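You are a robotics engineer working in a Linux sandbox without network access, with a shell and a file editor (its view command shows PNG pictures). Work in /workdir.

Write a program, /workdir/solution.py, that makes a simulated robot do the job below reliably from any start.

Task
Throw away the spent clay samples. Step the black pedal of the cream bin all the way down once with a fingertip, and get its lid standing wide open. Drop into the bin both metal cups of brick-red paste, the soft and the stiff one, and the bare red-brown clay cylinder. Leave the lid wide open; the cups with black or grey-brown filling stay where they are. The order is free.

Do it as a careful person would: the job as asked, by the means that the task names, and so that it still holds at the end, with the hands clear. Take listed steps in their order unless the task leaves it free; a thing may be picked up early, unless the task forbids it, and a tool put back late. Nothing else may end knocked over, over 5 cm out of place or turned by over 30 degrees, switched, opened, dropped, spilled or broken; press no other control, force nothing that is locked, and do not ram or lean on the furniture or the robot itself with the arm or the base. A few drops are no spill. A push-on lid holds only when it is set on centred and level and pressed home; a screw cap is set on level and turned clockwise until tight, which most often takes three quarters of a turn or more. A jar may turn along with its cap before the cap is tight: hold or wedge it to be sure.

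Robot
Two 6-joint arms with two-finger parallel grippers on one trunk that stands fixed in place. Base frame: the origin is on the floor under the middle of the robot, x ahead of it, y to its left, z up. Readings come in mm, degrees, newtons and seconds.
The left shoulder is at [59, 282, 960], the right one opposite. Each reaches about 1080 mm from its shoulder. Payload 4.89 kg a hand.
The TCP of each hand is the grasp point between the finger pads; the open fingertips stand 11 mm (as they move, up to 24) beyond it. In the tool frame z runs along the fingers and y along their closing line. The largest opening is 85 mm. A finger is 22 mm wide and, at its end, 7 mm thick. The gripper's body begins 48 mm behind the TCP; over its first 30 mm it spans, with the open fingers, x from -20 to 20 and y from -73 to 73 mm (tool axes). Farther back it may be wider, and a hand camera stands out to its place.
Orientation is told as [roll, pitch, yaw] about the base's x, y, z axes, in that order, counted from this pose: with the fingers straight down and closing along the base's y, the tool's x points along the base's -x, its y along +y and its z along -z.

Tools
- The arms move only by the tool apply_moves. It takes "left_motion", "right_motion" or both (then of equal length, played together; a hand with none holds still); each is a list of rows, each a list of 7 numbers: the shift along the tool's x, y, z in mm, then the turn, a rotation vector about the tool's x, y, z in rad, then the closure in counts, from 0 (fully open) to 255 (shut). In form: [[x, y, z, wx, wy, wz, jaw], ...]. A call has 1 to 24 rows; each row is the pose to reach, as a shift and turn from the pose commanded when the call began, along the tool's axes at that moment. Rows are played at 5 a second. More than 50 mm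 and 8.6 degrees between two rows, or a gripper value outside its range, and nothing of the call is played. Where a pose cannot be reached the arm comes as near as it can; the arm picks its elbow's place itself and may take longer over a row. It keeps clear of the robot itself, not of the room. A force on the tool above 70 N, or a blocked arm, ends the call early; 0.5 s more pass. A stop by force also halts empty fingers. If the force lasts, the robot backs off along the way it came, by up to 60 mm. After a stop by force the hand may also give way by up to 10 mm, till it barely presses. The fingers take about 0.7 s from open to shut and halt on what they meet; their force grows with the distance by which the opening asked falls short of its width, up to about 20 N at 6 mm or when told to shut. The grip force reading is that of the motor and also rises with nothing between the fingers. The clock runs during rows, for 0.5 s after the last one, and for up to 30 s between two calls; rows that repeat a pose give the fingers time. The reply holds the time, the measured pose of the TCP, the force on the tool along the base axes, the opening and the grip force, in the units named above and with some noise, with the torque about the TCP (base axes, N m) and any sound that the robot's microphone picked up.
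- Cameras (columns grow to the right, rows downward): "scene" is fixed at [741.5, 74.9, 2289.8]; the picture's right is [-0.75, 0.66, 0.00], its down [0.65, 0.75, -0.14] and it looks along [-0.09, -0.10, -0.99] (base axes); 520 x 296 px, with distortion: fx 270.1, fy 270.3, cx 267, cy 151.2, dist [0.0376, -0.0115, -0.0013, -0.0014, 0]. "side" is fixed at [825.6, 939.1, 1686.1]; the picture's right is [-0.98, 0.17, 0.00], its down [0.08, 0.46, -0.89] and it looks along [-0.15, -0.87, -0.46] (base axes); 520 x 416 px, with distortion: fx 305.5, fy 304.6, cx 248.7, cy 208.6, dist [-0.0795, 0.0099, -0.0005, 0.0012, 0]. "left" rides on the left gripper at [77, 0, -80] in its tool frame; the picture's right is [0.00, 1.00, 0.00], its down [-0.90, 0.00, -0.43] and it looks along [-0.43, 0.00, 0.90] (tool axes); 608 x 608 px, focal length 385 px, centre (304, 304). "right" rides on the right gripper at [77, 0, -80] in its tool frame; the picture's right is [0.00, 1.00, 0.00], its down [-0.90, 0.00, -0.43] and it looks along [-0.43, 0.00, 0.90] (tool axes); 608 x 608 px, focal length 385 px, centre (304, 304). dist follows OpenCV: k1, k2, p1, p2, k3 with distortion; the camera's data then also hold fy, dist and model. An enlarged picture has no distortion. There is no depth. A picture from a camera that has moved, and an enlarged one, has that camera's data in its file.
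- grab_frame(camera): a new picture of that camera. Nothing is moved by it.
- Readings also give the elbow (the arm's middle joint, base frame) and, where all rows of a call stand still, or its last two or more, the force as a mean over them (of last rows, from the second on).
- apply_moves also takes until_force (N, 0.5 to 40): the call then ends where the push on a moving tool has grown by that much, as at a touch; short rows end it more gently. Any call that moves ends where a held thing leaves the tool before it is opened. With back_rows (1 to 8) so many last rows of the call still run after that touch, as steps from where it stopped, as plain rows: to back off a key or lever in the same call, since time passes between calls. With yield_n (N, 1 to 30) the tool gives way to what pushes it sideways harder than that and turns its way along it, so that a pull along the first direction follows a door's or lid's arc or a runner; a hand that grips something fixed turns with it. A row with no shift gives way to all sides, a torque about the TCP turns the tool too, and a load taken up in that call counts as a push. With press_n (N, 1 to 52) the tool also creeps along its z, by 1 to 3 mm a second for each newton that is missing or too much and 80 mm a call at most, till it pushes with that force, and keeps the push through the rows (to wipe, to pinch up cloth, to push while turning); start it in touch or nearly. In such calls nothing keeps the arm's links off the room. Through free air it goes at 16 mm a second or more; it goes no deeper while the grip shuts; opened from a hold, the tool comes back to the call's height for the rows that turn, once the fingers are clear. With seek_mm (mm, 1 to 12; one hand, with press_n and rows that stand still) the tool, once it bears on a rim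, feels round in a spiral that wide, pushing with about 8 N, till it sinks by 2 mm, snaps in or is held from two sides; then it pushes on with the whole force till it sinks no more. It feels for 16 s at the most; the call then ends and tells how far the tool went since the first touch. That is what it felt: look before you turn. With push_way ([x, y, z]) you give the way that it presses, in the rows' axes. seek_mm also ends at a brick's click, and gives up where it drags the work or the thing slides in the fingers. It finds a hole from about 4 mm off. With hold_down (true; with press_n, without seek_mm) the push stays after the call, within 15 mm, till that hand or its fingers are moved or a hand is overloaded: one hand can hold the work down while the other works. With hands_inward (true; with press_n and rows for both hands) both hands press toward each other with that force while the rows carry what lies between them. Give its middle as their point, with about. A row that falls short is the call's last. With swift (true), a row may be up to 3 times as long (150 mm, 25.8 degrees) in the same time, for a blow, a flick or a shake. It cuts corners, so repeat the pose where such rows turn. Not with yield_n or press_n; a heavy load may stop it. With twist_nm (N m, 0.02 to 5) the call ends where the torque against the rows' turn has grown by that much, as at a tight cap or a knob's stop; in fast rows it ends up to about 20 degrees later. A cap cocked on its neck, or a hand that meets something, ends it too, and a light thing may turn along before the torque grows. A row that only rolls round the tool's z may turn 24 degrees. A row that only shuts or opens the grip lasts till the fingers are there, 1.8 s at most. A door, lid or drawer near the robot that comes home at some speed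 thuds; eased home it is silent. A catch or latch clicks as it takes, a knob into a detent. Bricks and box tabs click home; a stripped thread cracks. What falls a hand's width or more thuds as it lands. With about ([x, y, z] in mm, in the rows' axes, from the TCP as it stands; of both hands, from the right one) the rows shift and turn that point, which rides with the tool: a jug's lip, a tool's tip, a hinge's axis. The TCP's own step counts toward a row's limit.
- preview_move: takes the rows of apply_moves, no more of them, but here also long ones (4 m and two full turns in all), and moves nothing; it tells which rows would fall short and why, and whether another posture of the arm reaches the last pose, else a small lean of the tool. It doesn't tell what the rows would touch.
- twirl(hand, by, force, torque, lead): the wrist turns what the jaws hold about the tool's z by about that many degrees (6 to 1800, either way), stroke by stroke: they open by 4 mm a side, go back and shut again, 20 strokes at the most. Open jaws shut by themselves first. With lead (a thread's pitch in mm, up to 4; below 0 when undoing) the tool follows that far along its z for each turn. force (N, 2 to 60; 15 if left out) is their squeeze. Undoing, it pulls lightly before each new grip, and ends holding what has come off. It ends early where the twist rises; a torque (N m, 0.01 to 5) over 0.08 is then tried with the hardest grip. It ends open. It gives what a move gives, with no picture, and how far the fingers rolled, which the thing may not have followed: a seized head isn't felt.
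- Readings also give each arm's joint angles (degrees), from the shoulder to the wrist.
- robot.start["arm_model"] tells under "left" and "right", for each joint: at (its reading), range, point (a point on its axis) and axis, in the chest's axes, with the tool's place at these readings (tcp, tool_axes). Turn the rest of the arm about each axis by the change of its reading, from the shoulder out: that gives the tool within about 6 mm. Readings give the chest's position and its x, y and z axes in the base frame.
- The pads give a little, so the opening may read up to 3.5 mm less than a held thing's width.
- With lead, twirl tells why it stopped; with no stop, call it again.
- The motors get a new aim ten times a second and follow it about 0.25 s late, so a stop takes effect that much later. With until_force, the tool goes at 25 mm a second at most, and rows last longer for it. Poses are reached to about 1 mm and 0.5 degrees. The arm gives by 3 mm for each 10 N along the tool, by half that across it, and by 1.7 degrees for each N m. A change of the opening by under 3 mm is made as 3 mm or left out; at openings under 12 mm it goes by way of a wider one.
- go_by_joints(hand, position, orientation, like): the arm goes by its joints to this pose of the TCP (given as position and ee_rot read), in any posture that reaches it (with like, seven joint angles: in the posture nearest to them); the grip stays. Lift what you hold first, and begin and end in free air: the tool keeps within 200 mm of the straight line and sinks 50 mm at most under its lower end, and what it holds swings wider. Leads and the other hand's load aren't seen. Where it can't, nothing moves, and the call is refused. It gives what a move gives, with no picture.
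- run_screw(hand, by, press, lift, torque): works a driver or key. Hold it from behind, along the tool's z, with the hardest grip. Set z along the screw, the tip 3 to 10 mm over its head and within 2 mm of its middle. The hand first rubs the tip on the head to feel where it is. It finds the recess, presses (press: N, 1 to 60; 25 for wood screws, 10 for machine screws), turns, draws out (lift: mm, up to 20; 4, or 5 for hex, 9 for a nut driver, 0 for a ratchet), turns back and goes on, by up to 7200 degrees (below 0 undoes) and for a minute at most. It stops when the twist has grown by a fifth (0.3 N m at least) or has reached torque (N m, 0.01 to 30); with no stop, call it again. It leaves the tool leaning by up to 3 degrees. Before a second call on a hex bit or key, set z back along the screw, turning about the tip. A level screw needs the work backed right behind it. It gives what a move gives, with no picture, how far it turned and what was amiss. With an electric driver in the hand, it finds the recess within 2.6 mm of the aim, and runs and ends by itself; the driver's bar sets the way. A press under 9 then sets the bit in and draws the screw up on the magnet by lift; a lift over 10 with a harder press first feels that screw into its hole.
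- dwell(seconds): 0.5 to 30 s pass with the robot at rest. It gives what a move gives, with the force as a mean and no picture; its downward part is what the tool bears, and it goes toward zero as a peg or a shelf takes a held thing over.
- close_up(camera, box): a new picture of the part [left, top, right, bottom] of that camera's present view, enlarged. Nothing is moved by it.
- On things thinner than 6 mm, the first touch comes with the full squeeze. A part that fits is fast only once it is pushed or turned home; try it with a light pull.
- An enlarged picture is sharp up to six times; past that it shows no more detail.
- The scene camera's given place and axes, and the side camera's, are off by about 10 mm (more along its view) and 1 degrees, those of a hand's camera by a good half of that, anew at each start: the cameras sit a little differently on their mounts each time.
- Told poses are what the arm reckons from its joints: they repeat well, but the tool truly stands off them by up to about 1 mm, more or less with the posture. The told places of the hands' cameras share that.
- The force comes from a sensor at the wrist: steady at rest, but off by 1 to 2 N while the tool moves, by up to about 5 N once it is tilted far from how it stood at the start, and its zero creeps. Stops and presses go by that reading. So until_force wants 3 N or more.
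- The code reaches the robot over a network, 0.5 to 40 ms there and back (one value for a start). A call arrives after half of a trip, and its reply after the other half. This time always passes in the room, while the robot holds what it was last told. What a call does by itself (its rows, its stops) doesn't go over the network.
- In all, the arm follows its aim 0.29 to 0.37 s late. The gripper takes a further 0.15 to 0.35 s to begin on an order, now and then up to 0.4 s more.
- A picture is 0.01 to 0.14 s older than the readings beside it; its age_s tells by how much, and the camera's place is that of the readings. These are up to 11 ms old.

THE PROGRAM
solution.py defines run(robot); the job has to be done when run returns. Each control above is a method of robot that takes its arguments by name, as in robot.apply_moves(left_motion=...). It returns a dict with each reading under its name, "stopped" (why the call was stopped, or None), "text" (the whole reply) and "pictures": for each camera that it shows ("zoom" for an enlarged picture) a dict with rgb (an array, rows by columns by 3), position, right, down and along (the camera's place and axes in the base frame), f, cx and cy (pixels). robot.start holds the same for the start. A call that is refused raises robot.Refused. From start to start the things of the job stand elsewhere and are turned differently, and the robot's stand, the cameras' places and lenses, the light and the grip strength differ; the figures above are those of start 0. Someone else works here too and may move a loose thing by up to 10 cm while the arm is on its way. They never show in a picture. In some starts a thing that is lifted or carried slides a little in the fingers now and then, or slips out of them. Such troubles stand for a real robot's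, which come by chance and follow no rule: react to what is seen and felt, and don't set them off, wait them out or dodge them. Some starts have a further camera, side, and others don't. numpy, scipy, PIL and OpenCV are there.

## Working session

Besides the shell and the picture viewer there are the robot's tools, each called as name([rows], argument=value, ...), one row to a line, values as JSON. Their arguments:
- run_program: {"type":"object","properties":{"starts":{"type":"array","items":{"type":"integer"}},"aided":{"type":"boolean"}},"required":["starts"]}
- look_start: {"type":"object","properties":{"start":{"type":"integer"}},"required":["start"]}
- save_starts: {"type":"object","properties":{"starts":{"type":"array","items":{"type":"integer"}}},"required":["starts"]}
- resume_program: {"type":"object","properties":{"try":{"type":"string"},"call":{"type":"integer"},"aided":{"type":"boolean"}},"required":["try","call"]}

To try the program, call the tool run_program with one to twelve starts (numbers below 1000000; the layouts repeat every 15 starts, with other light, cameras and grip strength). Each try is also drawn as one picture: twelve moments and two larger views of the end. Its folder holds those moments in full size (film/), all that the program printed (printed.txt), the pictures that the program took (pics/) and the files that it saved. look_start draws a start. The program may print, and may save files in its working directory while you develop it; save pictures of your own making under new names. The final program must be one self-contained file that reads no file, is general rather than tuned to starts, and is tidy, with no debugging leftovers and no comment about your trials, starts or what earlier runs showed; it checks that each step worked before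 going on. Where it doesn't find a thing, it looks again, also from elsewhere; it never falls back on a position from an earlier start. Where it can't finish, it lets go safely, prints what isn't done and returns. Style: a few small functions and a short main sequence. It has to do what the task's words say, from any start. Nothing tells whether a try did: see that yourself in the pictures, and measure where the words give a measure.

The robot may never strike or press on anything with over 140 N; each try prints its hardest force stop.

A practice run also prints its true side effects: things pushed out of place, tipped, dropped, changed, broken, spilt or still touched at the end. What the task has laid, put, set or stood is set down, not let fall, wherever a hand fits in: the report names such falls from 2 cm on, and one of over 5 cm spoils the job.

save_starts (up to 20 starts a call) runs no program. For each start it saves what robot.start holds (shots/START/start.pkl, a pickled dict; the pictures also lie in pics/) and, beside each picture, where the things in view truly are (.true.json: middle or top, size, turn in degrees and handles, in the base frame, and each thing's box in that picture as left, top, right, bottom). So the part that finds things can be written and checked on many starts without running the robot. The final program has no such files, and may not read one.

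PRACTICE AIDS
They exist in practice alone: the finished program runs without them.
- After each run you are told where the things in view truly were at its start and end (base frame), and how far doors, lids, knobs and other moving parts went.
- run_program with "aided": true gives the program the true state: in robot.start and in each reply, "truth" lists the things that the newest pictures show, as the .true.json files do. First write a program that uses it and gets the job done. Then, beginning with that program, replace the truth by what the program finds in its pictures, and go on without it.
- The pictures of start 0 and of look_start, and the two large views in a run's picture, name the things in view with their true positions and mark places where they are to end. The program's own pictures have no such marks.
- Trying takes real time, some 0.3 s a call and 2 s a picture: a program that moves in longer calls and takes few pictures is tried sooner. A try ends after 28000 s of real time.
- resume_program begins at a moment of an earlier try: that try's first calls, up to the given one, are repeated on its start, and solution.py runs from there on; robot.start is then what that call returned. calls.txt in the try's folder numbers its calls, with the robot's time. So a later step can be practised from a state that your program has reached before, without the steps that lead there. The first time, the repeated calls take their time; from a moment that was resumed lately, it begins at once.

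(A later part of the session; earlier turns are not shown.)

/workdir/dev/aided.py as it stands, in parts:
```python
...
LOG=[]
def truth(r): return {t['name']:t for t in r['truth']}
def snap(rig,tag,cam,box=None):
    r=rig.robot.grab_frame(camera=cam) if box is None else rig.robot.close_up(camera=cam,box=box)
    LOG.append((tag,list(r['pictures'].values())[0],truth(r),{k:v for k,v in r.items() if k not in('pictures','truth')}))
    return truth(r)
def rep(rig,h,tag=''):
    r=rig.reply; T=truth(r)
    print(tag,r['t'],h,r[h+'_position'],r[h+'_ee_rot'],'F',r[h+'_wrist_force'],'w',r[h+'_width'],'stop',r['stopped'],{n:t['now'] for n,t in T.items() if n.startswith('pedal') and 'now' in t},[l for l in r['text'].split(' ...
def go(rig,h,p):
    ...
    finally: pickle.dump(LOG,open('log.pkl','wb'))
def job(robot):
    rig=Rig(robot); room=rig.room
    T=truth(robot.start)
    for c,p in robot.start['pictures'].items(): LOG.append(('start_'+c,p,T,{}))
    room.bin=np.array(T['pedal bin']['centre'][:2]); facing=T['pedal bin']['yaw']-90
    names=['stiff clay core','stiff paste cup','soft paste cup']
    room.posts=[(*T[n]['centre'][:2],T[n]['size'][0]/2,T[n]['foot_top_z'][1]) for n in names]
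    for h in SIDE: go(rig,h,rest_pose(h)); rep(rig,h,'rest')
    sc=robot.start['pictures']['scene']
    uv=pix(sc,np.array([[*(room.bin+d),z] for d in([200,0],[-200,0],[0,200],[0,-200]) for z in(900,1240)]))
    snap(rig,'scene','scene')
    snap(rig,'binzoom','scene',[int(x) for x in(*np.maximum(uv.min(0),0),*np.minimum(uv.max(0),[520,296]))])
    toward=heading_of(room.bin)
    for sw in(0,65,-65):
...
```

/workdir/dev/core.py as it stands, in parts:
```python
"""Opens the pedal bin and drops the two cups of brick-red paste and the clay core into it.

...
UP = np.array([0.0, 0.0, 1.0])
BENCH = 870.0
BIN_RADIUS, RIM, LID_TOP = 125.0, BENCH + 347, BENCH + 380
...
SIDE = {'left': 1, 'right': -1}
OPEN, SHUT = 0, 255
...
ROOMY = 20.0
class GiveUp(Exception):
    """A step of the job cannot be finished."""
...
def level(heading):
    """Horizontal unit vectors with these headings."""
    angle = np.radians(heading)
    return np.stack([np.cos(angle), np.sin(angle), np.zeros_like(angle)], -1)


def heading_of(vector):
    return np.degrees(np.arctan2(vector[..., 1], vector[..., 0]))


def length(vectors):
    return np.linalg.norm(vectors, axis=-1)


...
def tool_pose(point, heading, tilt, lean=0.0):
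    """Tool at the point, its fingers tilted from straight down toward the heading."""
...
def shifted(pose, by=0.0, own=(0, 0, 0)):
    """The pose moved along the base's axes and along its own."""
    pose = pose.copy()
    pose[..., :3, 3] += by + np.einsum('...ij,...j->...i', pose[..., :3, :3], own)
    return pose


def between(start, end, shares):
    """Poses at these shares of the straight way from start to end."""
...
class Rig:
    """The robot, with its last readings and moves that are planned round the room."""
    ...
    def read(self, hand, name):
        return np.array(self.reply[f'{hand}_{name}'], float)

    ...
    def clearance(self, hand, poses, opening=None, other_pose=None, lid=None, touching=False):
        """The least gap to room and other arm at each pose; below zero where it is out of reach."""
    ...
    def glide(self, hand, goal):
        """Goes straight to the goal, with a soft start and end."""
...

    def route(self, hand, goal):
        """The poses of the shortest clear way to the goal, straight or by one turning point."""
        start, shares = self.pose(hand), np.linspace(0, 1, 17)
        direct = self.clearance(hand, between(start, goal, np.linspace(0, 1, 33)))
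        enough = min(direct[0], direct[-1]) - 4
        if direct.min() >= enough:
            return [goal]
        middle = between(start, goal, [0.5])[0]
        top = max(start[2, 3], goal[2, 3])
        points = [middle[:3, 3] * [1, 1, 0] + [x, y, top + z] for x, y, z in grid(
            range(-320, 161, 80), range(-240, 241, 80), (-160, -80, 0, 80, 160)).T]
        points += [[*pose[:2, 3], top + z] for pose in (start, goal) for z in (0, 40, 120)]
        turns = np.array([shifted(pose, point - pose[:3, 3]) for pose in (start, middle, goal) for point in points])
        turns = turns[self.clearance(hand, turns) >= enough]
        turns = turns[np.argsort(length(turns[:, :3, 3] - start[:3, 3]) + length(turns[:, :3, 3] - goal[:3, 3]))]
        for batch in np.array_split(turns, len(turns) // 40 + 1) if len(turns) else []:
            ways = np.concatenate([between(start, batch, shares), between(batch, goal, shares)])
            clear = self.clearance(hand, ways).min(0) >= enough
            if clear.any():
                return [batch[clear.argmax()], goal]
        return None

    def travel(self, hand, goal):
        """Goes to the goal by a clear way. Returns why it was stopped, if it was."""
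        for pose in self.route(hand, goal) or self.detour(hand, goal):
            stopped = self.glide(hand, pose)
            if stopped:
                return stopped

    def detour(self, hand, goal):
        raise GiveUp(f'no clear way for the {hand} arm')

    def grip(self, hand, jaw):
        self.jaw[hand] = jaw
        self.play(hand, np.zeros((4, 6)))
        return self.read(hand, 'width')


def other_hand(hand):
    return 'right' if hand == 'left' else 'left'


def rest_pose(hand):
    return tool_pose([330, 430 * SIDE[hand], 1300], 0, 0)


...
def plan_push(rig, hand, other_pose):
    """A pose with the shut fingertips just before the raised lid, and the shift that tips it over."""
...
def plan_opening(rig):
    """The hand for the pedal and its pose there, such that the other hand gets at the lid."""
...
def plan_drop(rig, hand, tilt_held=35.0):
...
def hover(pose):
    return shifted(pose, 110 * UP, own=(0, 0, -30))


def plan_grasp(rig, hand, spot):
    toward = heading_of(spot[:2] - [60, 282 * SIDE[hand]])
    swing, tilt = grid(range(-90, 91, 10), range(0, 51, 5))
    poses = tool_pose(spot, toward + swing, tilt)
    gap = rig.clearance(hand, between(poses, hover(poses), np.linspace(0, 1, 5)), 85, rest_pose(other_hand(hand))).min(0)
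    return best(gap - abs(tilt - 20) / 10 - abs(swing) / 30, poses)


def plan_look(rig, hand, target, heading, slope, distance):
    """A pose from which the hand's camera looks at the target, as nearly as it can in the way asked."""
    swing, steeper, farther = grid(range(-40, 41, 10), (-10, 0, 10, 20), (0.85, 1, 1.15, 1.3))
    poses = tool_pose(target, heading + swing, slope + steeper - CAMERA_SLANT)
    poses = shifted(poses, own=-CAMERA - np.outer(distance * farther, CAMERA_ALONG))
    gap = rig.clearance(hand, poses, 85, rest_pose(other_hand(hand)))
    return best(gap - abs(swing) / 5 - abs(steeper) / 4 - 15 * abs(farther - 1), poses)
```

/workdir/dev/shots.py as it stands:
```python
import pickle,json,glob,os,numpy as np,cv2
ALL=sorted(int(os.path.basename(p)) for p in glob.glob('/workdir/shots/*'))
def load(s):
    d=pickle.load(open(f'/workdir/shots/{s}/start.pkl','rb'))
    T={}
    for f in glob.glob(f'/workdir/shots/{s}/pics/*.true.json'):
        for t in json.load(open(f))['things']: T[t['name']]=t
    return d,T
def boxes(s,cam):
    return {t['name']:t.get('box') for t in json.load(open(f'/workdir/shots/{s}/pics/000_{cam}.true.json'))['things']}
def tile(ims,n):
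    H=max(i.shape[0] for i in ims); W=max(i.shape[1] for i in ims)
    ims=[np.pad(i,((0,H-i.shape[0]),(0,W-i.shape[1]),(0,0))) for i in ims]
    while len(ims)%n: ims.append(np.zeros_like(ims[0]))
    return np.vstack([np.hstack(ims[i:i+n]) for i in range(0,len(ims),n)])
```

View /workdir/dev/t.png

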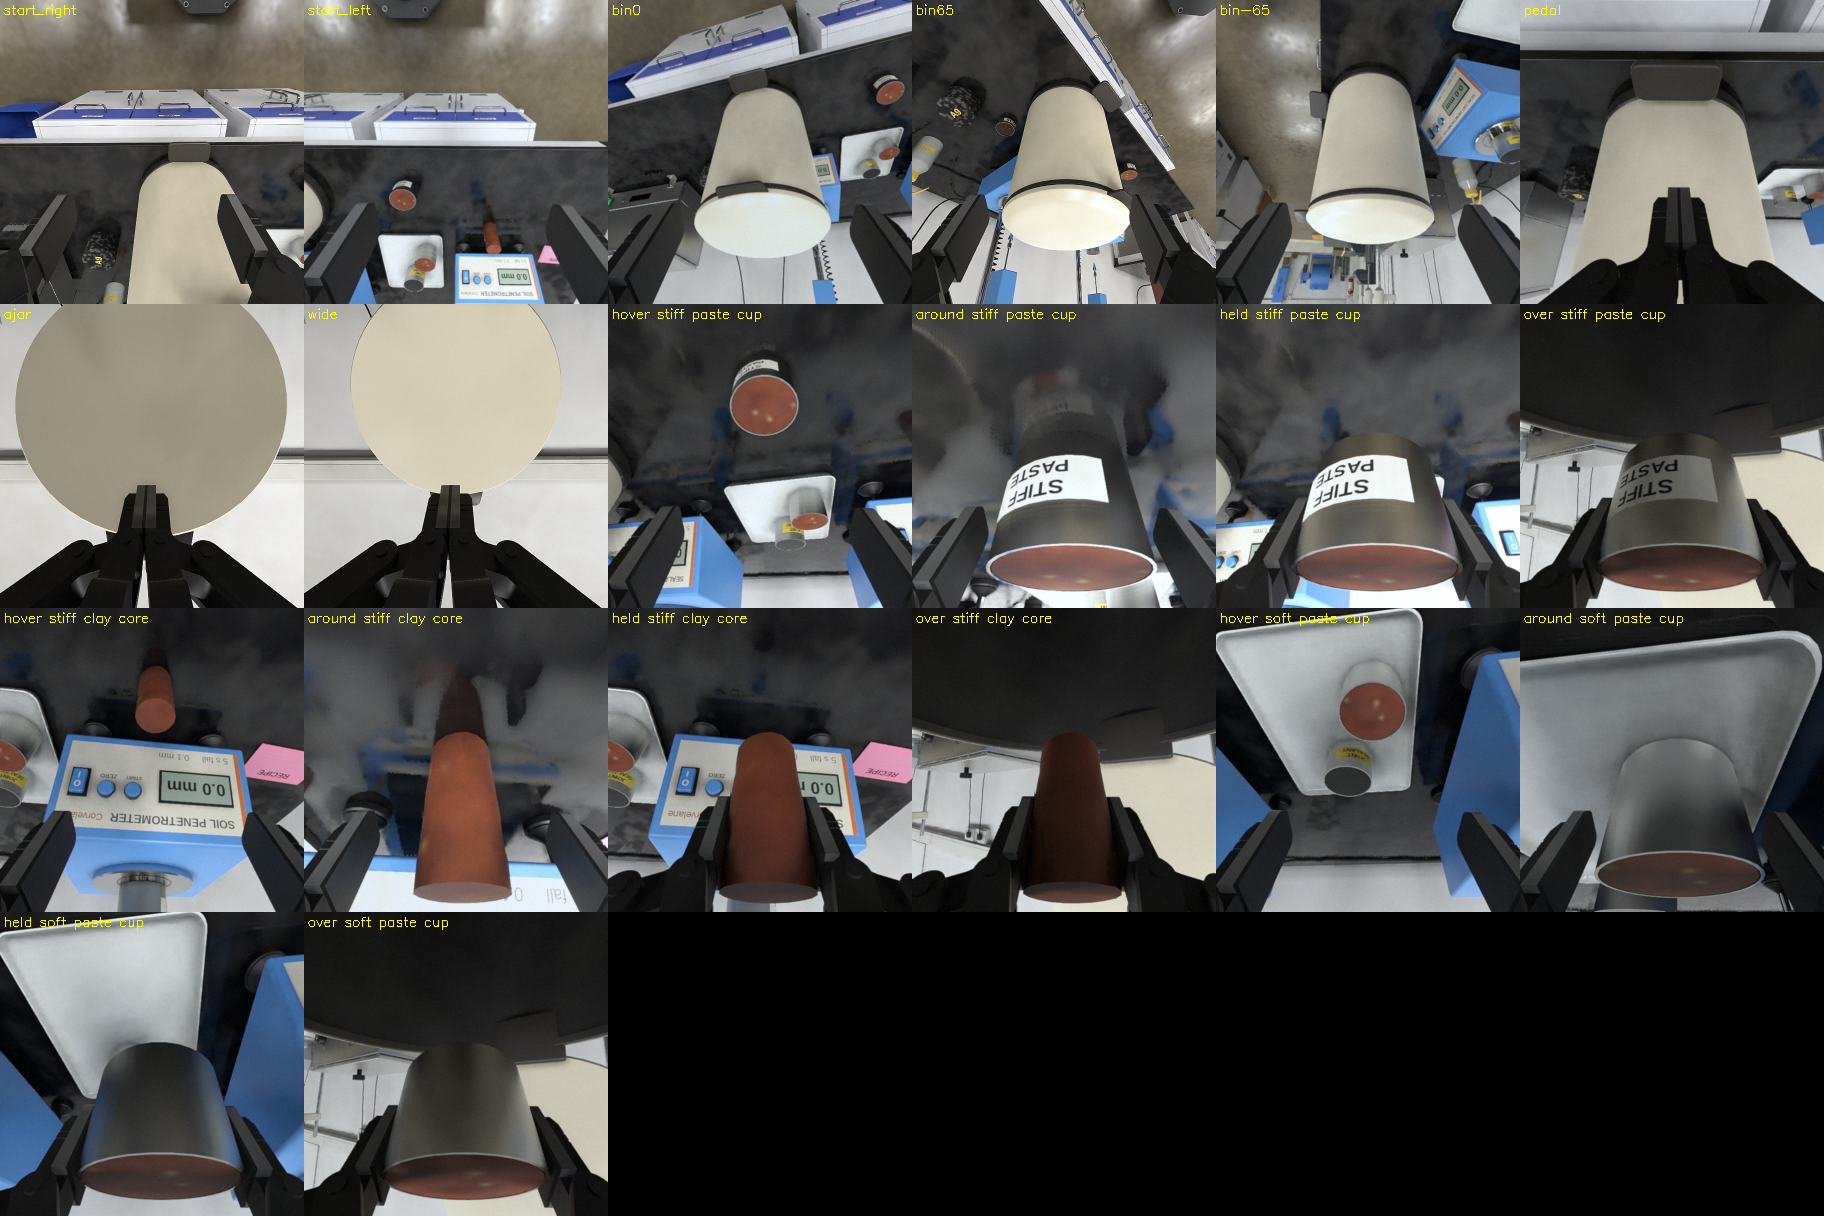

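```bash
cd /workdir && python3 - <<'E'
import re
s=open('dev/core.py').read()
a=s.index("    def route(self, hand, goal):"); b=s.index("    def grip(self, hand, jaw):")
new='''    def route(self, hand, goal):
        """The poses of a short clear way to the goal: straight, or by one or two turning points."""
        ends = np.array([self.pose(hand), goal])
        tight, places, dice = self.clearance(hand, ends) - 3, ends[:, :3, 3], np.random.default_rng(0)

        def clear(first, second, count=25):
            ways = between(first, second, np.linspace(0, 1, count))
            needed = (tight + length(ways[..., None, :3, 3] - places) / 8).min(-1)
            return (self.clearance(hand, ways) >= np.minimum(needed, ROOMY - 4)).all(0)

        if clear(*ends, 50):
            return [goal]
        for spread in (70, 120, 200):
            turns = shifted(between(*ends, np.clip(dice.uniform(-0.3, 1.3, 400), 0, 1)), dice.normal(0, spread, (400, 3)))
            out = length(turns[:, :2, 3])
            turns = turns[(turns[:, 2, 3] > places[:, 2].min()) & (out > 380) & (out < length(places[:, :2]).max())]
            turns = turns[clear(turns, turns, 1)]
            early, late = turns[clear(ends[0], turns)], turns[clear(turns, goal)]
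            first, second = early.repeat(len(late), 0), np.tile(late, (len(early), 1, 1))
            legs = length(first[:, :3, 3] - places[0]) + length(second[:, :3, 3] - places[1])
            middle = length(first[:, :3, 3] - second[:, :3, 3])
            order = np.argsort(legs + middle + 40 * (middle > 0))[:1000]
            for batch in np.array_split(order, 10) if len(order) >= 10 else []:
                for index in batch[clear(first[batch], second[batch])]:
                    return [first[index], second[index]][:1 + (middle[index] > 0)] + [goal]
        raise GiveUp(f'no clear way for the {hand} arm')

    def travel(self, hand, goal):
        """Goes to the goal by a clear way. Returns why it was stopped, if it was."""
        for pose in self.route(hand, goal):
            stopped = self.glide(hand, pose)
            if stopped:
                return stopped

'''
s=s[:a]+new+s[b:]
open('dev/core.py','w').write(s)
E
cat > dev/route_test.py <<'E'
import sys,time; sys.path.insert(0,'dev')
from shots import *
from core import *
np.set_printoptions(precision=1,suppress=True,linewidth=200)
def eul(p): return Rotation.from_matrix(p[:3,:3]*[-1,1,-1]).as_euler('xyz',degrees=True)
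class R: pass
def put(rig,h,p,w=None):
    rig.reply[h+'_position']=p[:3,3]; rig.reply[h+'_ee_rot']=eul(p)
    if w is not None: rig.reply[h+'_width']=w
def go(rig,h,p,tag):
    t=time.time(); a=rig.pose(h)
    try: rt=rig.route(h,p)
    except GiveUp as e: print('   FAIL',tag,e); put(rig,h,p); return
    pts=np.array([a[:3,3]]+[q[:3,3] for q in rt]); L=length(np.diff(pts,axis=0)).sum()
    if len(rt)>1: print('  ',tag,len(rt),'len',round(L),'direct',round(length(pts[0]-pts[-1])),'t',round(time.time()-t,1),np.round(pts[1:-1]).tolist())
    put(rig,h,p)
for s in range(15):
    d,T=load(s); r=R(); r.start=dict(d); rig=Rig(r); room=rig.room
    room.bin=np.array(T['pedal bin']['centre'][:2]); room.facing=T['pedal bin']['yaw']-90
    print(s)
    for h in SIDE: go(rig,h,rest_pose(h),'rest')
    sc,h,p=plan_opening(rig); o=other_hand(h)
    put(rig,h,rig.pose(h),0); go(rig,h,shifted(p,130*UP+40*level(room.facing)),'pedal'); put(rig,h,shifted(p,-30*UP))
    room.lid=68
    sc,a,b=plan_push(rig,o,rig.pose(h)); put(rig,o,rig.pose(o),0); go(rig,o,a,'push'); room.lid=94; go(rig,o,rest_pose(o),'push back')
    put(rig,h,shifted(p,130*UP+40*level(room.facing))); go(rig,h,rest_pose(h),'pedal back')
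    for x in SIDE: put(rig,x,rig.pose(x),85)
    for n in ['stiff clay core','stiff paste cup','soft paste cup']:
        q=plan_grasp(rig,'left',np.array([*T[n]['centre'][:2],908]))[1]
        go(rig,'left',hover(q),'to '+n); rig.laden['left']=True; put(rig,'left',hover(q),64)
        go(rig,'left',plan_drop(rig,'left')[1],'carry '+n); rig.laden['left']=False; put(rig,'left',rig.pose('left'),85)
    go(rig,'left',rest_pose('left'),'end')
E
python3 dev/route_test.py
```

```text
0
   carry stiff clay core 2 len 736 direct 724 t 0.7 [[717.0, -109.0, 1287.0]]
   to stiff paste cup 2 len 427 direct 322 t 0.5 [[694.0, -65.0, 1282.0]]
   carry stiff paste cup 2 len 428 direct 322 t 0.3 [[695.0, -71.0, 1288.0]]
   to soft paste cup 2 len 480 direct 459 t 0.4 [[817.0, -63.0, 1239.0]]
   carry soft paste cup 2 len 510 direct 459 t 0.4 [[813.0, -68.0, 1288.0]]
1
   carry stiff clay core 2 len 671 direct 658 t 0.6 [[778.0, -34.0, 1277.0]]
   to stiff paste cup 2 len 430 direct 307 t 0.4 [[807.0, -19.0, 1292.0]]
   carry stiff paste cup 3 len 433 direct 307 t 0.3 [[774.0, 16.0, 1233.0], [773.0, -33.0, 1288.0]]
   to soft paste cup 2 len 502 direct 482 t 0.4 [[865.0, 3.0, 1239.0]]
   carry soft paste cup 2 len 530 direct 482 t 0.4 [[862.0, -6.0, 1288.0]]
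2
   push 2 len 649 direct 621 t 0.6 [[648.0, -40.0, 1378.0]]
   carry stiff clay core 3 len 836 direct 594 t 1.9 [[612.0, 38.0, 1152.0], [675.0, -44.0, 1307.0]]
   to stiff paste cup 3 len 576 direct 387 t 0.7 [[661.0, -76.0, 1236.0], [705.0, 144.0, 1058.0]]
   carry stiff paste cup 3 len 600 direct 387 t 0.8 [[640.0, 118.0, 1098.0], [652.0, -27.0, 1301.0]]
   to soft paste cup 3 len 940 direct 436 t 0.9 [[556.0, -108.0, 1236.0], [682.0, 162.0, 1143.0]]
   carry soft paste cup 3 len 915 direct 436 t 0.9 [[614.0, 155.0, 1224.0], [644.0, -68.0, 1375.0]]
   end 2 len 725 direct 658 t 0.5 [[680.0, -65.0, 1286.0]]
3
   carry stiff clay core 2 len 564 direct 538 t 0.5 [[583.0, 447.0, 1292.0]]
   to stiff paste cup 2 len 597 direct 583 t 0.6 [[421.0, 556.0, 1206.0]]
   carry stiff paste cup 2 len 603 direct 583 t 0.5 [[558.0, 417.0, 1292.0]]
   to soft paste cup 2 len 530 direct 514 t 0.5 [[588.0, 495.0, 1254.0]]
   carry soft paste cup 2 len 549 direct 514 t 0.5 [[564.0, 476.0, 1283.0]]
4
   carry stiff clay core 2 len 676 direct 663 t 0.6 [[673.0, 10.0, 1277.0]]
   to stiff paste cup 2 len 433 direct 401 t 0.4 [[681.0, 34.0, 1238.0]]
   carry stiff paste cup 2 len 456 direct 401 t 0.4 [[681.0, 7.0, 1288.0]]
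   to soft paste cup 2 len 503 direct 419 t 0.6 [[778.0, 48.0, 1282.0]]
   carry soft paste cup 2 len 519 direct 419 t 0.5 [[731.0, 16.0, 1315.0]]
5
   carry stiff clay core 2 len 630 direct 617 t 0.5 [[757.0, -90.0, 1277.0]]
   to stiff paste cup 2 len 463 direct 443 t 0.4 [[793.0, -46.0, 1239.0]]
   carry stiff paste cup 2 len 495 direct 443 t 0.4 [[804.0, -52.0, 1288.0]]
   to soft paste cup 2 len 505 direct 484 t 0.4 [[855.0, -22.0, 1228.0]]
   carry soft paste cup 2 len 541 direct 484 t 0.4 [[794.0, -107.0, 1318.0]]
6
   carry stiff clay core 2 len 591 direct 567 t 0.5 [[703.0, -49.0, 1292.0]]
   to stiff paste cup 2 len 433 direct 311 t 0.4 [[771.0, -18.0, 1292.0]]
   carry stiff paste cup 3 len 437 direct 311 t 0.3 [[754.0, 33.0, 1148.0], [734.0, -32.0, 1288.0]]
   to soft paste cup 2 len 503 direct 485 t 0.4 [[823.0, -51.0, 1254.0]]
   carry soft paste cup 2 len 544 direct 485 t 0.4 [[750.0, -63.0, 1318.0]]
7
   carry stiff clay core 2 len 626 direct 614 t 0.5 [[734.0, -2.0, 1277.0]]
   to stiff paste cup 2 len 463 direct 443 t 0.4 [[729.0, 45.0, 1239.0]]
   carry stiff paste cup 2 len 495 direct 443 t 0.3 [[748.0, 38.0, 1288.0]]
   to soft paste cup 2 len 457 direct 426 t 0.4 [[827.0, 42.0, 1238.0]]
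   carry soft paste cup 2 len 507 direct 426 t 0.3 [[777.0, 24.0, 1315.0]]
8
   carry stiff clay core 2 len 640 direct 628 t 0.5 [[799.0, -48.0, 1277.0]]
   to stiff paste cup 2 len 455 direct 424 t 0.4 [[781.0, 6.0, 1238.0]]
   carry stiff paste cup 2 len 477 direct 424 t 0.4 [[781.0, -23.0, 1288.0]]
   to soft paste cup 2 len 510 direct 491 t 0.4 [[838.0, -68.0, 1274.0]]
   carry soft paste cup 2 len 548 direct 491 t 0.4 [[802.0, -61.0, 1318.0]]
9
   push 2 len 671 direct 649 t 0.5 [[560.0, -127.0, 1373.0]]
   push back 2 len 649 direct 649 t 0.5 [[472.0, 143.0, 1331.0]]
   carry stiff clay core 2 len 543 direct 375 t 0.5 [[538.0, -149.0, 1301.0]]
   to stiff paste cup 2 len 464 direct 307 t 0.3 [[524.0, -128.0, 1247.0]]
   carry stiff paste cup 3 len 510 direct 307 t 0.4 [[564.0, -31.0, 1138.0], [546.0, -173.0, 1301.0]]
   to soft paste cup 3 len 736 direct 401 t 0.7 [[535.0, -152.0, 1234.0], [577.0, 36.0, 1143.0]]
   carry soft paste cup 3 len 770 direct 401 t 1.0 [[552.0, 54.0, 1167.0], [585.0, -174.0, 1307.0]]
   end 2 len 769 direct 685 t 0.5 [[502.0, -116.0, 1296.0]]
10
   carry stiff clay core 2 len 738 direct 726 t 0.5 [[722.0, -82.0, 1287.0]]
   to stiff paste cup 2 len 522 direct 506 t 0.5 [[703.0, -43.0, 1254.0]]
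   carry stiff paste cup 2 len 534 direct 506 t 0.5 [[716.0, -85.0, 1292.0]]
   to soft paste cup 2 len 510 direct 483 t 0.4 [[858.0, -7.0, 1238.0]]
   carry soft paste cup 2 len 540 direct 483 t 0.4 [[766.0, -91.0, 1318.0]]
11
   carry stiff clay core 2 len 478 direct 425 t 0.4 [[728.0, -73.0, 1288.0]]
   to stiff paste cup 2 len 479 direct 459 t 0.4 [[763.0, -48.0, 1239.0]]
   carry stiff paste cup 2 len 510 direct 459 t 0.4 [[773.0, -56.0, 1288.0]]
   to soft paste cup 2 len 503 direct 486 t 0.4 [[819.0, -99.0, 1254.0]]
   carry soft paste cup 2 len 534 direct 486 t 0.4 [[819.0, -57.0, 1288.0]]
12
   carry stiff clay core 2 len 546 direct 519 t 0.5 [[686.0, 105.0, 1292.0]]
   to stiff paste cup 2 len 444 direct 343 t 0.4 [[662.0, 163.0, 1282.0]]
   carry stiff paste cup 2 len 444 direct 343 t 0.3 [[662.0, 157.0, 1288.0]]
   to soft paste cup 2 len 509 direct 425 t 0.7 [[787.0, 174.0, 1282.0]]
   carry soft paste cup 3 len 525 direct 425 t 1.1 [[752.0, 163.0, 1245.0], [671.0, 86.0, 1306.0]]
13
   carry stiff clay core 2 len 598 direct 574 t 0.4 [[761.0, 4.0, 1292.0]]
   to stiff paste cup 2 len 479 direct 459 t 0.5 [[719.0, 46.0, 1239.0]]
   carry stiff paste cup 2 len 497 direct 459 t 0.4 [[699.0, -14.0, 1283.0]]
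   to soft paste cup 2 len 458 direct 427 t 0.4 [[876.0, 43.0, 1238.0]]
   carry soft paste cup 2 len 507 direct 427 t 0.3 [[827.0, 24.0, 1315.0]]
14
   carry stiff clay core 2 len 645 direct 632 t 0.5 [[773.0, 6.0, 1277.0]]
   to stiff paste cup 2 len 556 direct 541 t 0.5 [[802.0, 51.0, 1254.0]]
   carry stiff paste cup 2 len 567 direct 541 t 0.5 [[780.0, -3.0, 1292.0]]
   to soft paste cup 2 len 507 direct 487 t 0.4 [[871.0, 54.0, 1239.0]]
   carry soft paste cup 2 len 535 direct 487 t 0.4 [[866.0, 45.0, 1288.0]]
```

```bash
cd /workdir && python3 - <<'E'
s=open('dev/aided.py').read()
head=s[:s.index("def job(robot):")]
open('dev/head.py','w').write(head)
open('dev/collect.py','w').write('''
def watch_pose(rig,hand):
    spot=np.array([330,430*SIDE[hand],1300.])
    return tool_pose(spot,heading_of(rig.room.bin-spot[:2]),25)
def job(robot):
    rig=Rig(robot); room=rig.room
    T=truth(robot.start)
    room.bin=np.array(T['pedal bin']['centre'][:2]); facing=T['pedal bin']['yaw']-90
    names=['stiff clay core','stiff paste cup','soft paste cup']
    room.posts=[(*T[n]['centre'][:2],T[n]['size'][0]/2,T[n]['foot_top_z'][1]) for n in names]
    for h in SIDE: go(rig,h,rest_pose(h))
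    snap(rig,'scene','scene')
    toward=heading_of(room.bin)
    for h in SIDE:
        rig.grip(h,150); rep(rig,h,'half')
        for sw in(20,60):
            hd=toward-sw*SIDE[h]
            s,p=plan_look(rig,h,np.append(room.bin+np.random.uniform(-20,20,2),BENCH+90)-BIN_RADIUS*level(hd),hd,58,330); print('look',sw,h,s)
            if s<0: continue
            go(rig,h,p); rep(rig,h,'look'); snap(rig,f'look {h} {sw}',h); LOG[-1][3].update(rig.reply); LOG[-1][3].pop('truth')
        rig.grip(h,OPEN)
        go(rig,h,watch_pose(rig,h)); snap(rig,f'watch {h}',h)
    room.facing=facing
    s,h,p=plan_opening(rig); o=other_hand(h); print('opening',s,h)
    rig.grip(h,SHUT)
    go(rig,h,shifted(p,130*UP+40*level(facing))); rep(rig,h,'above'); snap(rig,'pedal '+h,h)
    rig.glide(h,shifted(p,25*UP)); snap(rig,'pedal2 '+h,h)
''')
E
cat dev/core.py dev/head.py dev/collect.py > solution.py
```

```text
(no output)
```

run_program(starts=[30,32,33,39,48,49,57,70,92,137,138,23], aided=true)

```text
start 30: the program ran to its end; ended at 52 s after 25 calls; force stops 0; side effects: none; picture: runs/011_start30/film.png
truly, at the start (base frame, mm): pedal middle [580.0, -250.0, 909.0], turned to -0.0 degrees (shut 0.0, open 6.0); pedal bin lid middle [729.0, -250.0, 1233.0], turned to -0.0 degrees (shut 0.0, open 94.0); stiff paste cup middle [715.0, -37.0, 895.0], turned 158.0 degrees; pedal bin middle [730.0, -250.0, 1042.0], turned -90.0 degrees; stiff clay core middle [686.0, 435.0, 908.0], turned 116.0 degrees; soft paste cup middle [897.0, 109.0, 899.0], turned -72.0 degrees
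truly, at the end (base frame, mm): pedal middle [580.0, -250.0, 909.0], turned to -0.0 degrees (shut 0.0, open 6.0); pedal bin lid middle [729.0, -250.0, 1233.0], turned to -0.0 degrees (shut 0.0, open 94.0); stiff paste cup middle [715.0, -37.0, 895.0], turned 158.0 degrees; pedal bin middle [730.0, -250.0, 1042.0], turned -90.0 degrees; stiff clay core middle [686.0, 435.0, 908.0], turned 116.0 degrees; soft paste cup middle [897.0, 109.0, 899.0], turned -72.0 degrees; wet soil tin middle [900.0, -360.0, 884.0], turned -90.0 degrees; bath cabinet left drawer middle [708.0, -262.0, 613.0], slid to 0.0 (shut 0.0, open 360.0); asphalt specimen middle [930.0, -500.0, 902.0], turned 171.0 degrees
truly, parts that move: pedal turns from 0 (shut) to 6 (open) degrees: -0 at the start, -0 to -0 on the way, -0 at the end; pedal bin lid turns from 0 (shut) to 94 (open) degrees: -0 at the start, -0 to -0 on the way, -0 at the end; sealant penetrometer start button slides from 0 (shut) to 4 (open) mm: -0 at the start, -0 to -0 on the way, -0 at the end; sealant penetrometer cone slides from 0 (shut) to 35 (open) mm: 0 at the start, 0 to 0 on the way, 0 at the end; sealant penetrometer zero button slides from 0 (shut) to 4 (open) mm: -0 at the start, -0 to -0 on the way, -0 at the end; sealant penetrometer power switch turns from -7 (shut) to 7 (open) degrees: 7 at the start, 7 to 7 on the way, 7 at the end; bath cabinet left drawer slides from 0 (shut) to 360 (open) mm: 0 at the start, 0 to 0 on the way, 0 at the end
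half 8.5 left [330.2, 429.8, 1299.7] [0.0, 0.0, 0.0] F [0.6, 0.0, 0.5] w 35.2 stop None {'pedal': -0.0, 'pedal bin lid': -0.0} []
look 20 left 20.0
look 14.0 left [502.8, -77.6, 1109.6] [0.2, -32.6, -39.0] F [0.3, 2.0, -2.7] w 35.2 stop None {'pedal': -0.0, 'pedal bin lid': -0.0} []
look 60 left 20.0
look 17.2 left [689.1, 36.7, 1108.4] [-0.2, -32.4, -78.8] F [0.1, 1.7, -2.3] w 35.2 stop None {'pedal': -0.0, 'pedal bin lid': -0.0} []
half 26.9 right [330.1, -429.9, 1299.6] [0.0, 0.0, 0.0] F [0.4, 0.0, 0.4] w 35.6 stop None {'pedal': -0.0, 'pedal bin lid': -0.0} []
look 20 right 20.0
look 30.2 right [421.8, -270.2, 1109.6] [0.0, -32.4, 1.3] F [2.2, 1.2, 1.9] w 35.6 stop None {'pedal': -0.0, 'pedal bin lid': -0.0} []
look 60 right 20.0
look 33.1 right [495.1, -451.7, 1108.6] [0.1, -32.7, 40.9] F [1.3, 0.8, 0.5] w 35.6 stop None {'pedal': -0.0, 'pedal bin lid': -0.0} []
opening 20.775 left
above 50.0 left [527.1, -250.0, 1069.5] [0.2, -35.1, -0.1] F [1.4, 1.7, -1.0] w 0.0 stop None {'pedal': -0.0, 'pedal bin lid': -0.0} []

start 32: the program ran to its end; ended at 51 s after 25 calls; force stops 0; side effects: none; picture: runs/011_start32/film.png
truly, at the start (base frame, mm): pedal middle [875.0, -177.0, 909.0], turned to -0.0 degrees (shut 0.0, open 6.0); pedal bin lid middle [840.0, -32.0, 1233.0], turned to -0.0 degrees (shut 0.0, open 94.0); stiff paste cup middle [778.0, 270.0, 895.0], turned -48.0 degrees; pedal bin middle [840.0, -31.0, 1042.0], turned 13.0 degrees; stiff clay core middle [829.0, 513.0, 908.0], turned 46.0 degrees; soft paste cup middle [1047.0, 240.0, 899.0], turned 165.0 degrees
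truly, at the end (base frame, mm): pedal middle [875.0, -177.0, 909.0], turned to -0.0 degrees (shut 0.0, open 6.0); pedal bin lid middle [840.0, -32.0, 1233.0], turned to -0.0 degrees (shut 0.0, open 94.0); stiff paste cup middle [778.0, 270.0, 895.0], turned -48.0 degrees; pedal bin middle [840.0, -31.0, 1042.0], turned 13.0 degrees; stiff clay core middle [829.0, 513.0, 908.0], turned 46.0 degrees; soft paste cup middle [1047.0, 240.0, 899.0], turned 165.0 degrees; sealant penetrometer power switch middle [1049.0, -137.0, 973.0], turned to 7.0 degrees (shut -7.0, open 7.0); wet soil tin middle [1050.0, -260.0, 884.0], turned -90.0 degrees; asphalt specimen middle [1080.0, -400.0, 902.0], turned 171.0 degrees; sealant penetrometer middle [1180.0, -55.0, 1177.0], turned -90.0 degrees; bath cabinet left drawer middle [858.0, -162.0, 613.0], slid to 0.0 (shut 0.0, open 360.0); joint sealant tin middle [1200.0, -55.0, 1060.0], turned 180.0 degrees; sealant penetrometer cone middle [1200.0, -55.0, 1181.0], slid to 0.0 (shut 0.0, open 35.0); bath cabinet right drawer middle [858.0, -458.0, 613.0], slid to 0.0 (shut 0.0, open 360.0)
truly, parts that move: pedal turns from 0 (shut) to 6 (open) degrees: -0 at the start, -0 to -0 on the way, -0 at the end; pedal bin lid turns from 0 (shut) to 94 (open) degrees: -0 at the start, -0 to -0 on the way, -0 at the end; soil penetrometer power switch turns from -7 (shut) to 7 (open) degrees: 7 at the start, 7 to 7 on the way, 7 at the end; sealant penetrometer power switch turns from -7 (shut) to 7 (open) degrees: 7 at the start, 7 to 7 on the way, 7 at the end; sealant penetrometer zero button slides from 0 (shut) to 4 (open) mm: -0 at the start, -0 to -0 on the way, -0 at the end; sealant penetrometer start button slides from 0 (shut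) to 4 (open) mm: -0 at the start, -0 to -0 on the way, -0 at the end; sealant penetrometer cone slides from 0 (shut) to 35 (open) mm: 0 at the start, 0 to 0 on the way, 0 at the end; bath cabinet left drawer slides from 0 (shut) to 360 (open) mm: 0 at the start, 0 to 0 on the way, 0 at the end
half 8.2 left [330.1, 429.7, 1299.7] [-0.1, 0.0, 0.0] F [0.0, 0.1, 0.0] w 34.8 stop None {'pedal': -0.0, 'pedal bin lid': -0.0} []
look 20 left 20.0
look 12.6 left [549.5, 100.3, 1108.5] [-0.1, -32.3, -22.2] F [-1.0, -1.7, 0.7] w 34.8 stop None {'pedal': -0.0, 'pedal bin lid': -0.0} []
look 60 left 20.0
look 15.5 left [715.3, 225.6, 1109.7] [0.3, -32.4, -62.2] F [0.3, -1.5, 1.2] w 34.8 stop None {'pedal': -0.0, 'pedal bin lid': -0.0} []
half 24.6 right [329.9, -430.6, 1299.9] [0.1, 0.0, -0.2] F [-0.2, 0.1, -0.2] w 34.8 stop None {'pedal': -0.0, 'pedal bin lid': -0.0} []
look 20 right 20.0
look 29.1 right [552.0, -105.3, 1108.5] [0.0, -32.5, 18.2] F [0.0, -0.3, 0.1] w 34.8 stop None {'pedal': -0.0, 'pedal bin lid': -0.0} []
look 60 right 20.0
look 32.0 right [682.2, -276.4, 1109.0] [0.0, -32.5, 57.9] F [0.4, 0.6, -0.1] w 34.8 stop None {'pedal': -0.0, 'pedal bin lid': -0.0} []
opening 2.206779534562481 right
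above 49.0 right [883.5, -228.5, 1069.8] [-0.4, -35.1, 103.0] F [0.6, 0.5, -0.1] w 0.0 stop None {'pedal': -0.0, 'pedal bin lid': -0.0} []

start 33: the program ran to its end; ended at 55 s after 33 calls; force stops 0; side effects: none; picture: runs/011_start33/film.png
truly, at the start (base frame, mm): pedal middle [546.0, 201.0, 909.0], turned to -0.0 degrees (shut 0.0, open 6.0); pedal bin lid middle [643.0, 314.0, 1233.0], turned to -0.0 degrees (shut 0.0, open 94.0); stiff paste cup middle [269.0, 695.0, 895.0], turned -64.0 degrees; pedal bin middle [644.0, 315.0, 1042.0], turned -41.0 degrees; stiff clay core middle [398.0, 735.0, 908.0], turned -74.0 degrees; soft paste cup middle [543.0, 765.0, 899.0], turned 78.0 degrees
truly, at the end (base frame, mm): pedal middle [546.0, 201.0, 909.0], turned to -0.0 degrees (shut 0.0, open 6.0); pedal bin lid middle [643.0, 314.0, 1233.0], turned to -0.0 degrees (shut 0.0, open 94.0); stiff paste cup middle [269.0, 695.0, 895.0], turned -64.0 degrees; pedal bin middle [644.0, 315.0, 1042.0], turned -41.0 degrees; stiff clay core middle [398.0, 735.0, 908.0], turned -74.0 degrees; soft paste cup middle [543.0, 765.0, 899.0], turned 78.0 degrees; sealant penetrometer power switch middle [768.0, 504.0, 973.0], turned to 7.0 degrees (shut -7.0, open 7.0); sealant penetrometer zero button middle [749.0, 525.0, 979.0], slid to -0.0 (shut 0.0, open 4.0); wet soil tin middle [856.0, 417.0, 884.0], turned -45.0 degrees; sealant penetrometer start button middle [729.0, 545.0, 979.0], slid to -0.0 (shut 0.0, open 4.0); bath cabinet left drawer middle [650.0, 351.0, 613.0], slid to 0.0 (shut 0.0, open 360.0)
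truly, parts that move: pedal turns from 0 (shut) to 6 (open) degrees: -0 at the start, -0 to -0 on the way, -0 at the end; pedal bin lid turns from 0 (shut) to 94 (open) degrees: -0 at the start, -0 to -0 on the way, -0 at the end; sealant penetrometer start button slides from 0 (shut) to 4 (open) mm: -0 at the start, -0 to -0 on the way, -0 at the end; sealant penetrometer zero button slides from 0 (shut) to 4 (open) mm: -0 at the start, -0 to -0 on the way, -0 at the end; sealant penetrometer power switch turns from -7 (shut) to 7 (open) degrees: 7 at the start, 7 to 7 on the way, 7 at the end; bath cabinet left drawer slides from 0 (shut) to 360 (open) mm: 0 at the start, 0 to 0 on the way, 0 at the end
half 8.0 left [329.7, 430.2, 1300.2] [0.0, 0.0, 0.0] F [-0.3, -0.2, -0.5] w 34.9 stop None {'pedal': -0.0, 'pedal bin lid': -0.0} []
look 20 left 20.0
look 11.2 left [366.1, 293.9, 1109.1] [0.1, -32.6, 6.1] F [0.6, -0.4, 0.8] w 34.9 stop None {'pedal': -0.0, 'pedal bin lid': -0.0} []
look 60 left 20.0
STOPPED the pose was not reached
look 16.7 left [376.7, 371.2, 1109.0] [-0.3, -32.6, -8.8] F [0.6, -0.9, 0.2] w 34.9 stop None {'pedal': -0.0, 'pedal bin lid': -0.0} []
STOPPED the pose was not reached
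half 25.6 right [329.6, -430.0, 1300.2] [0.0, 0.0, 0.0] F [0.4, -1.3, -0.4] w 34.9 stop None {'pedal': -0.0, 'pedal bin lid': -0.0} []
look 20 right 20.0
look 31.2 right [431.6, 92.1, 1108.8] [0.2, -32.2, 45.8] F [0.0, 0.1, -0.5] w 34.9 stop None {'pedal': -0.0, 'pedal bin lid': -0.0} []
look 60 right 20.0
look 34.3 right [635.6, 10.5, 1109.7] [-0.3, -32.6, 86.4] F [-0.2, 0.2, -1.0] w 34.9 stop None {'pedal': -0.0, 'pedal bin lid': -0.0} []
opening 20.05959561009775 right
above 52.9 right [510.8, 162.5, 1069.5] [-0.1, -34.9, 49.0] F [0.3, -0.2, -0.6] w 0.0 stop None {'pedal': -0.0, 'pedal bin lid': -0.0} []

start 39: the program ran to its end; ended at 48 s after 24 calls; force stops 0; side effects: none; picture: runs/011_start39/film.png
truly, at the start (base frame, mm): pedal middle [744.0, -304.0, 909.0], turned to -0.0 degrees (shut 0.0, open 6.0); pedal bin lid middle [740.0, -155.0, 1233.0], turned to -0.0 degrees (shut 0.0, open 94.0); stiff paste cup middle [654.0, 35.0, 895.0], turned 124.0 degrees; pedal bin middle [740.0, -154.0, 1042.0], turned 2.0 degrees; stiff clay core middle [623.0, 127.0, 908.0], turned 141.0 degrees; soft paste cup middle [926.0, 86.0, 899.0], turned 176.0 degrees
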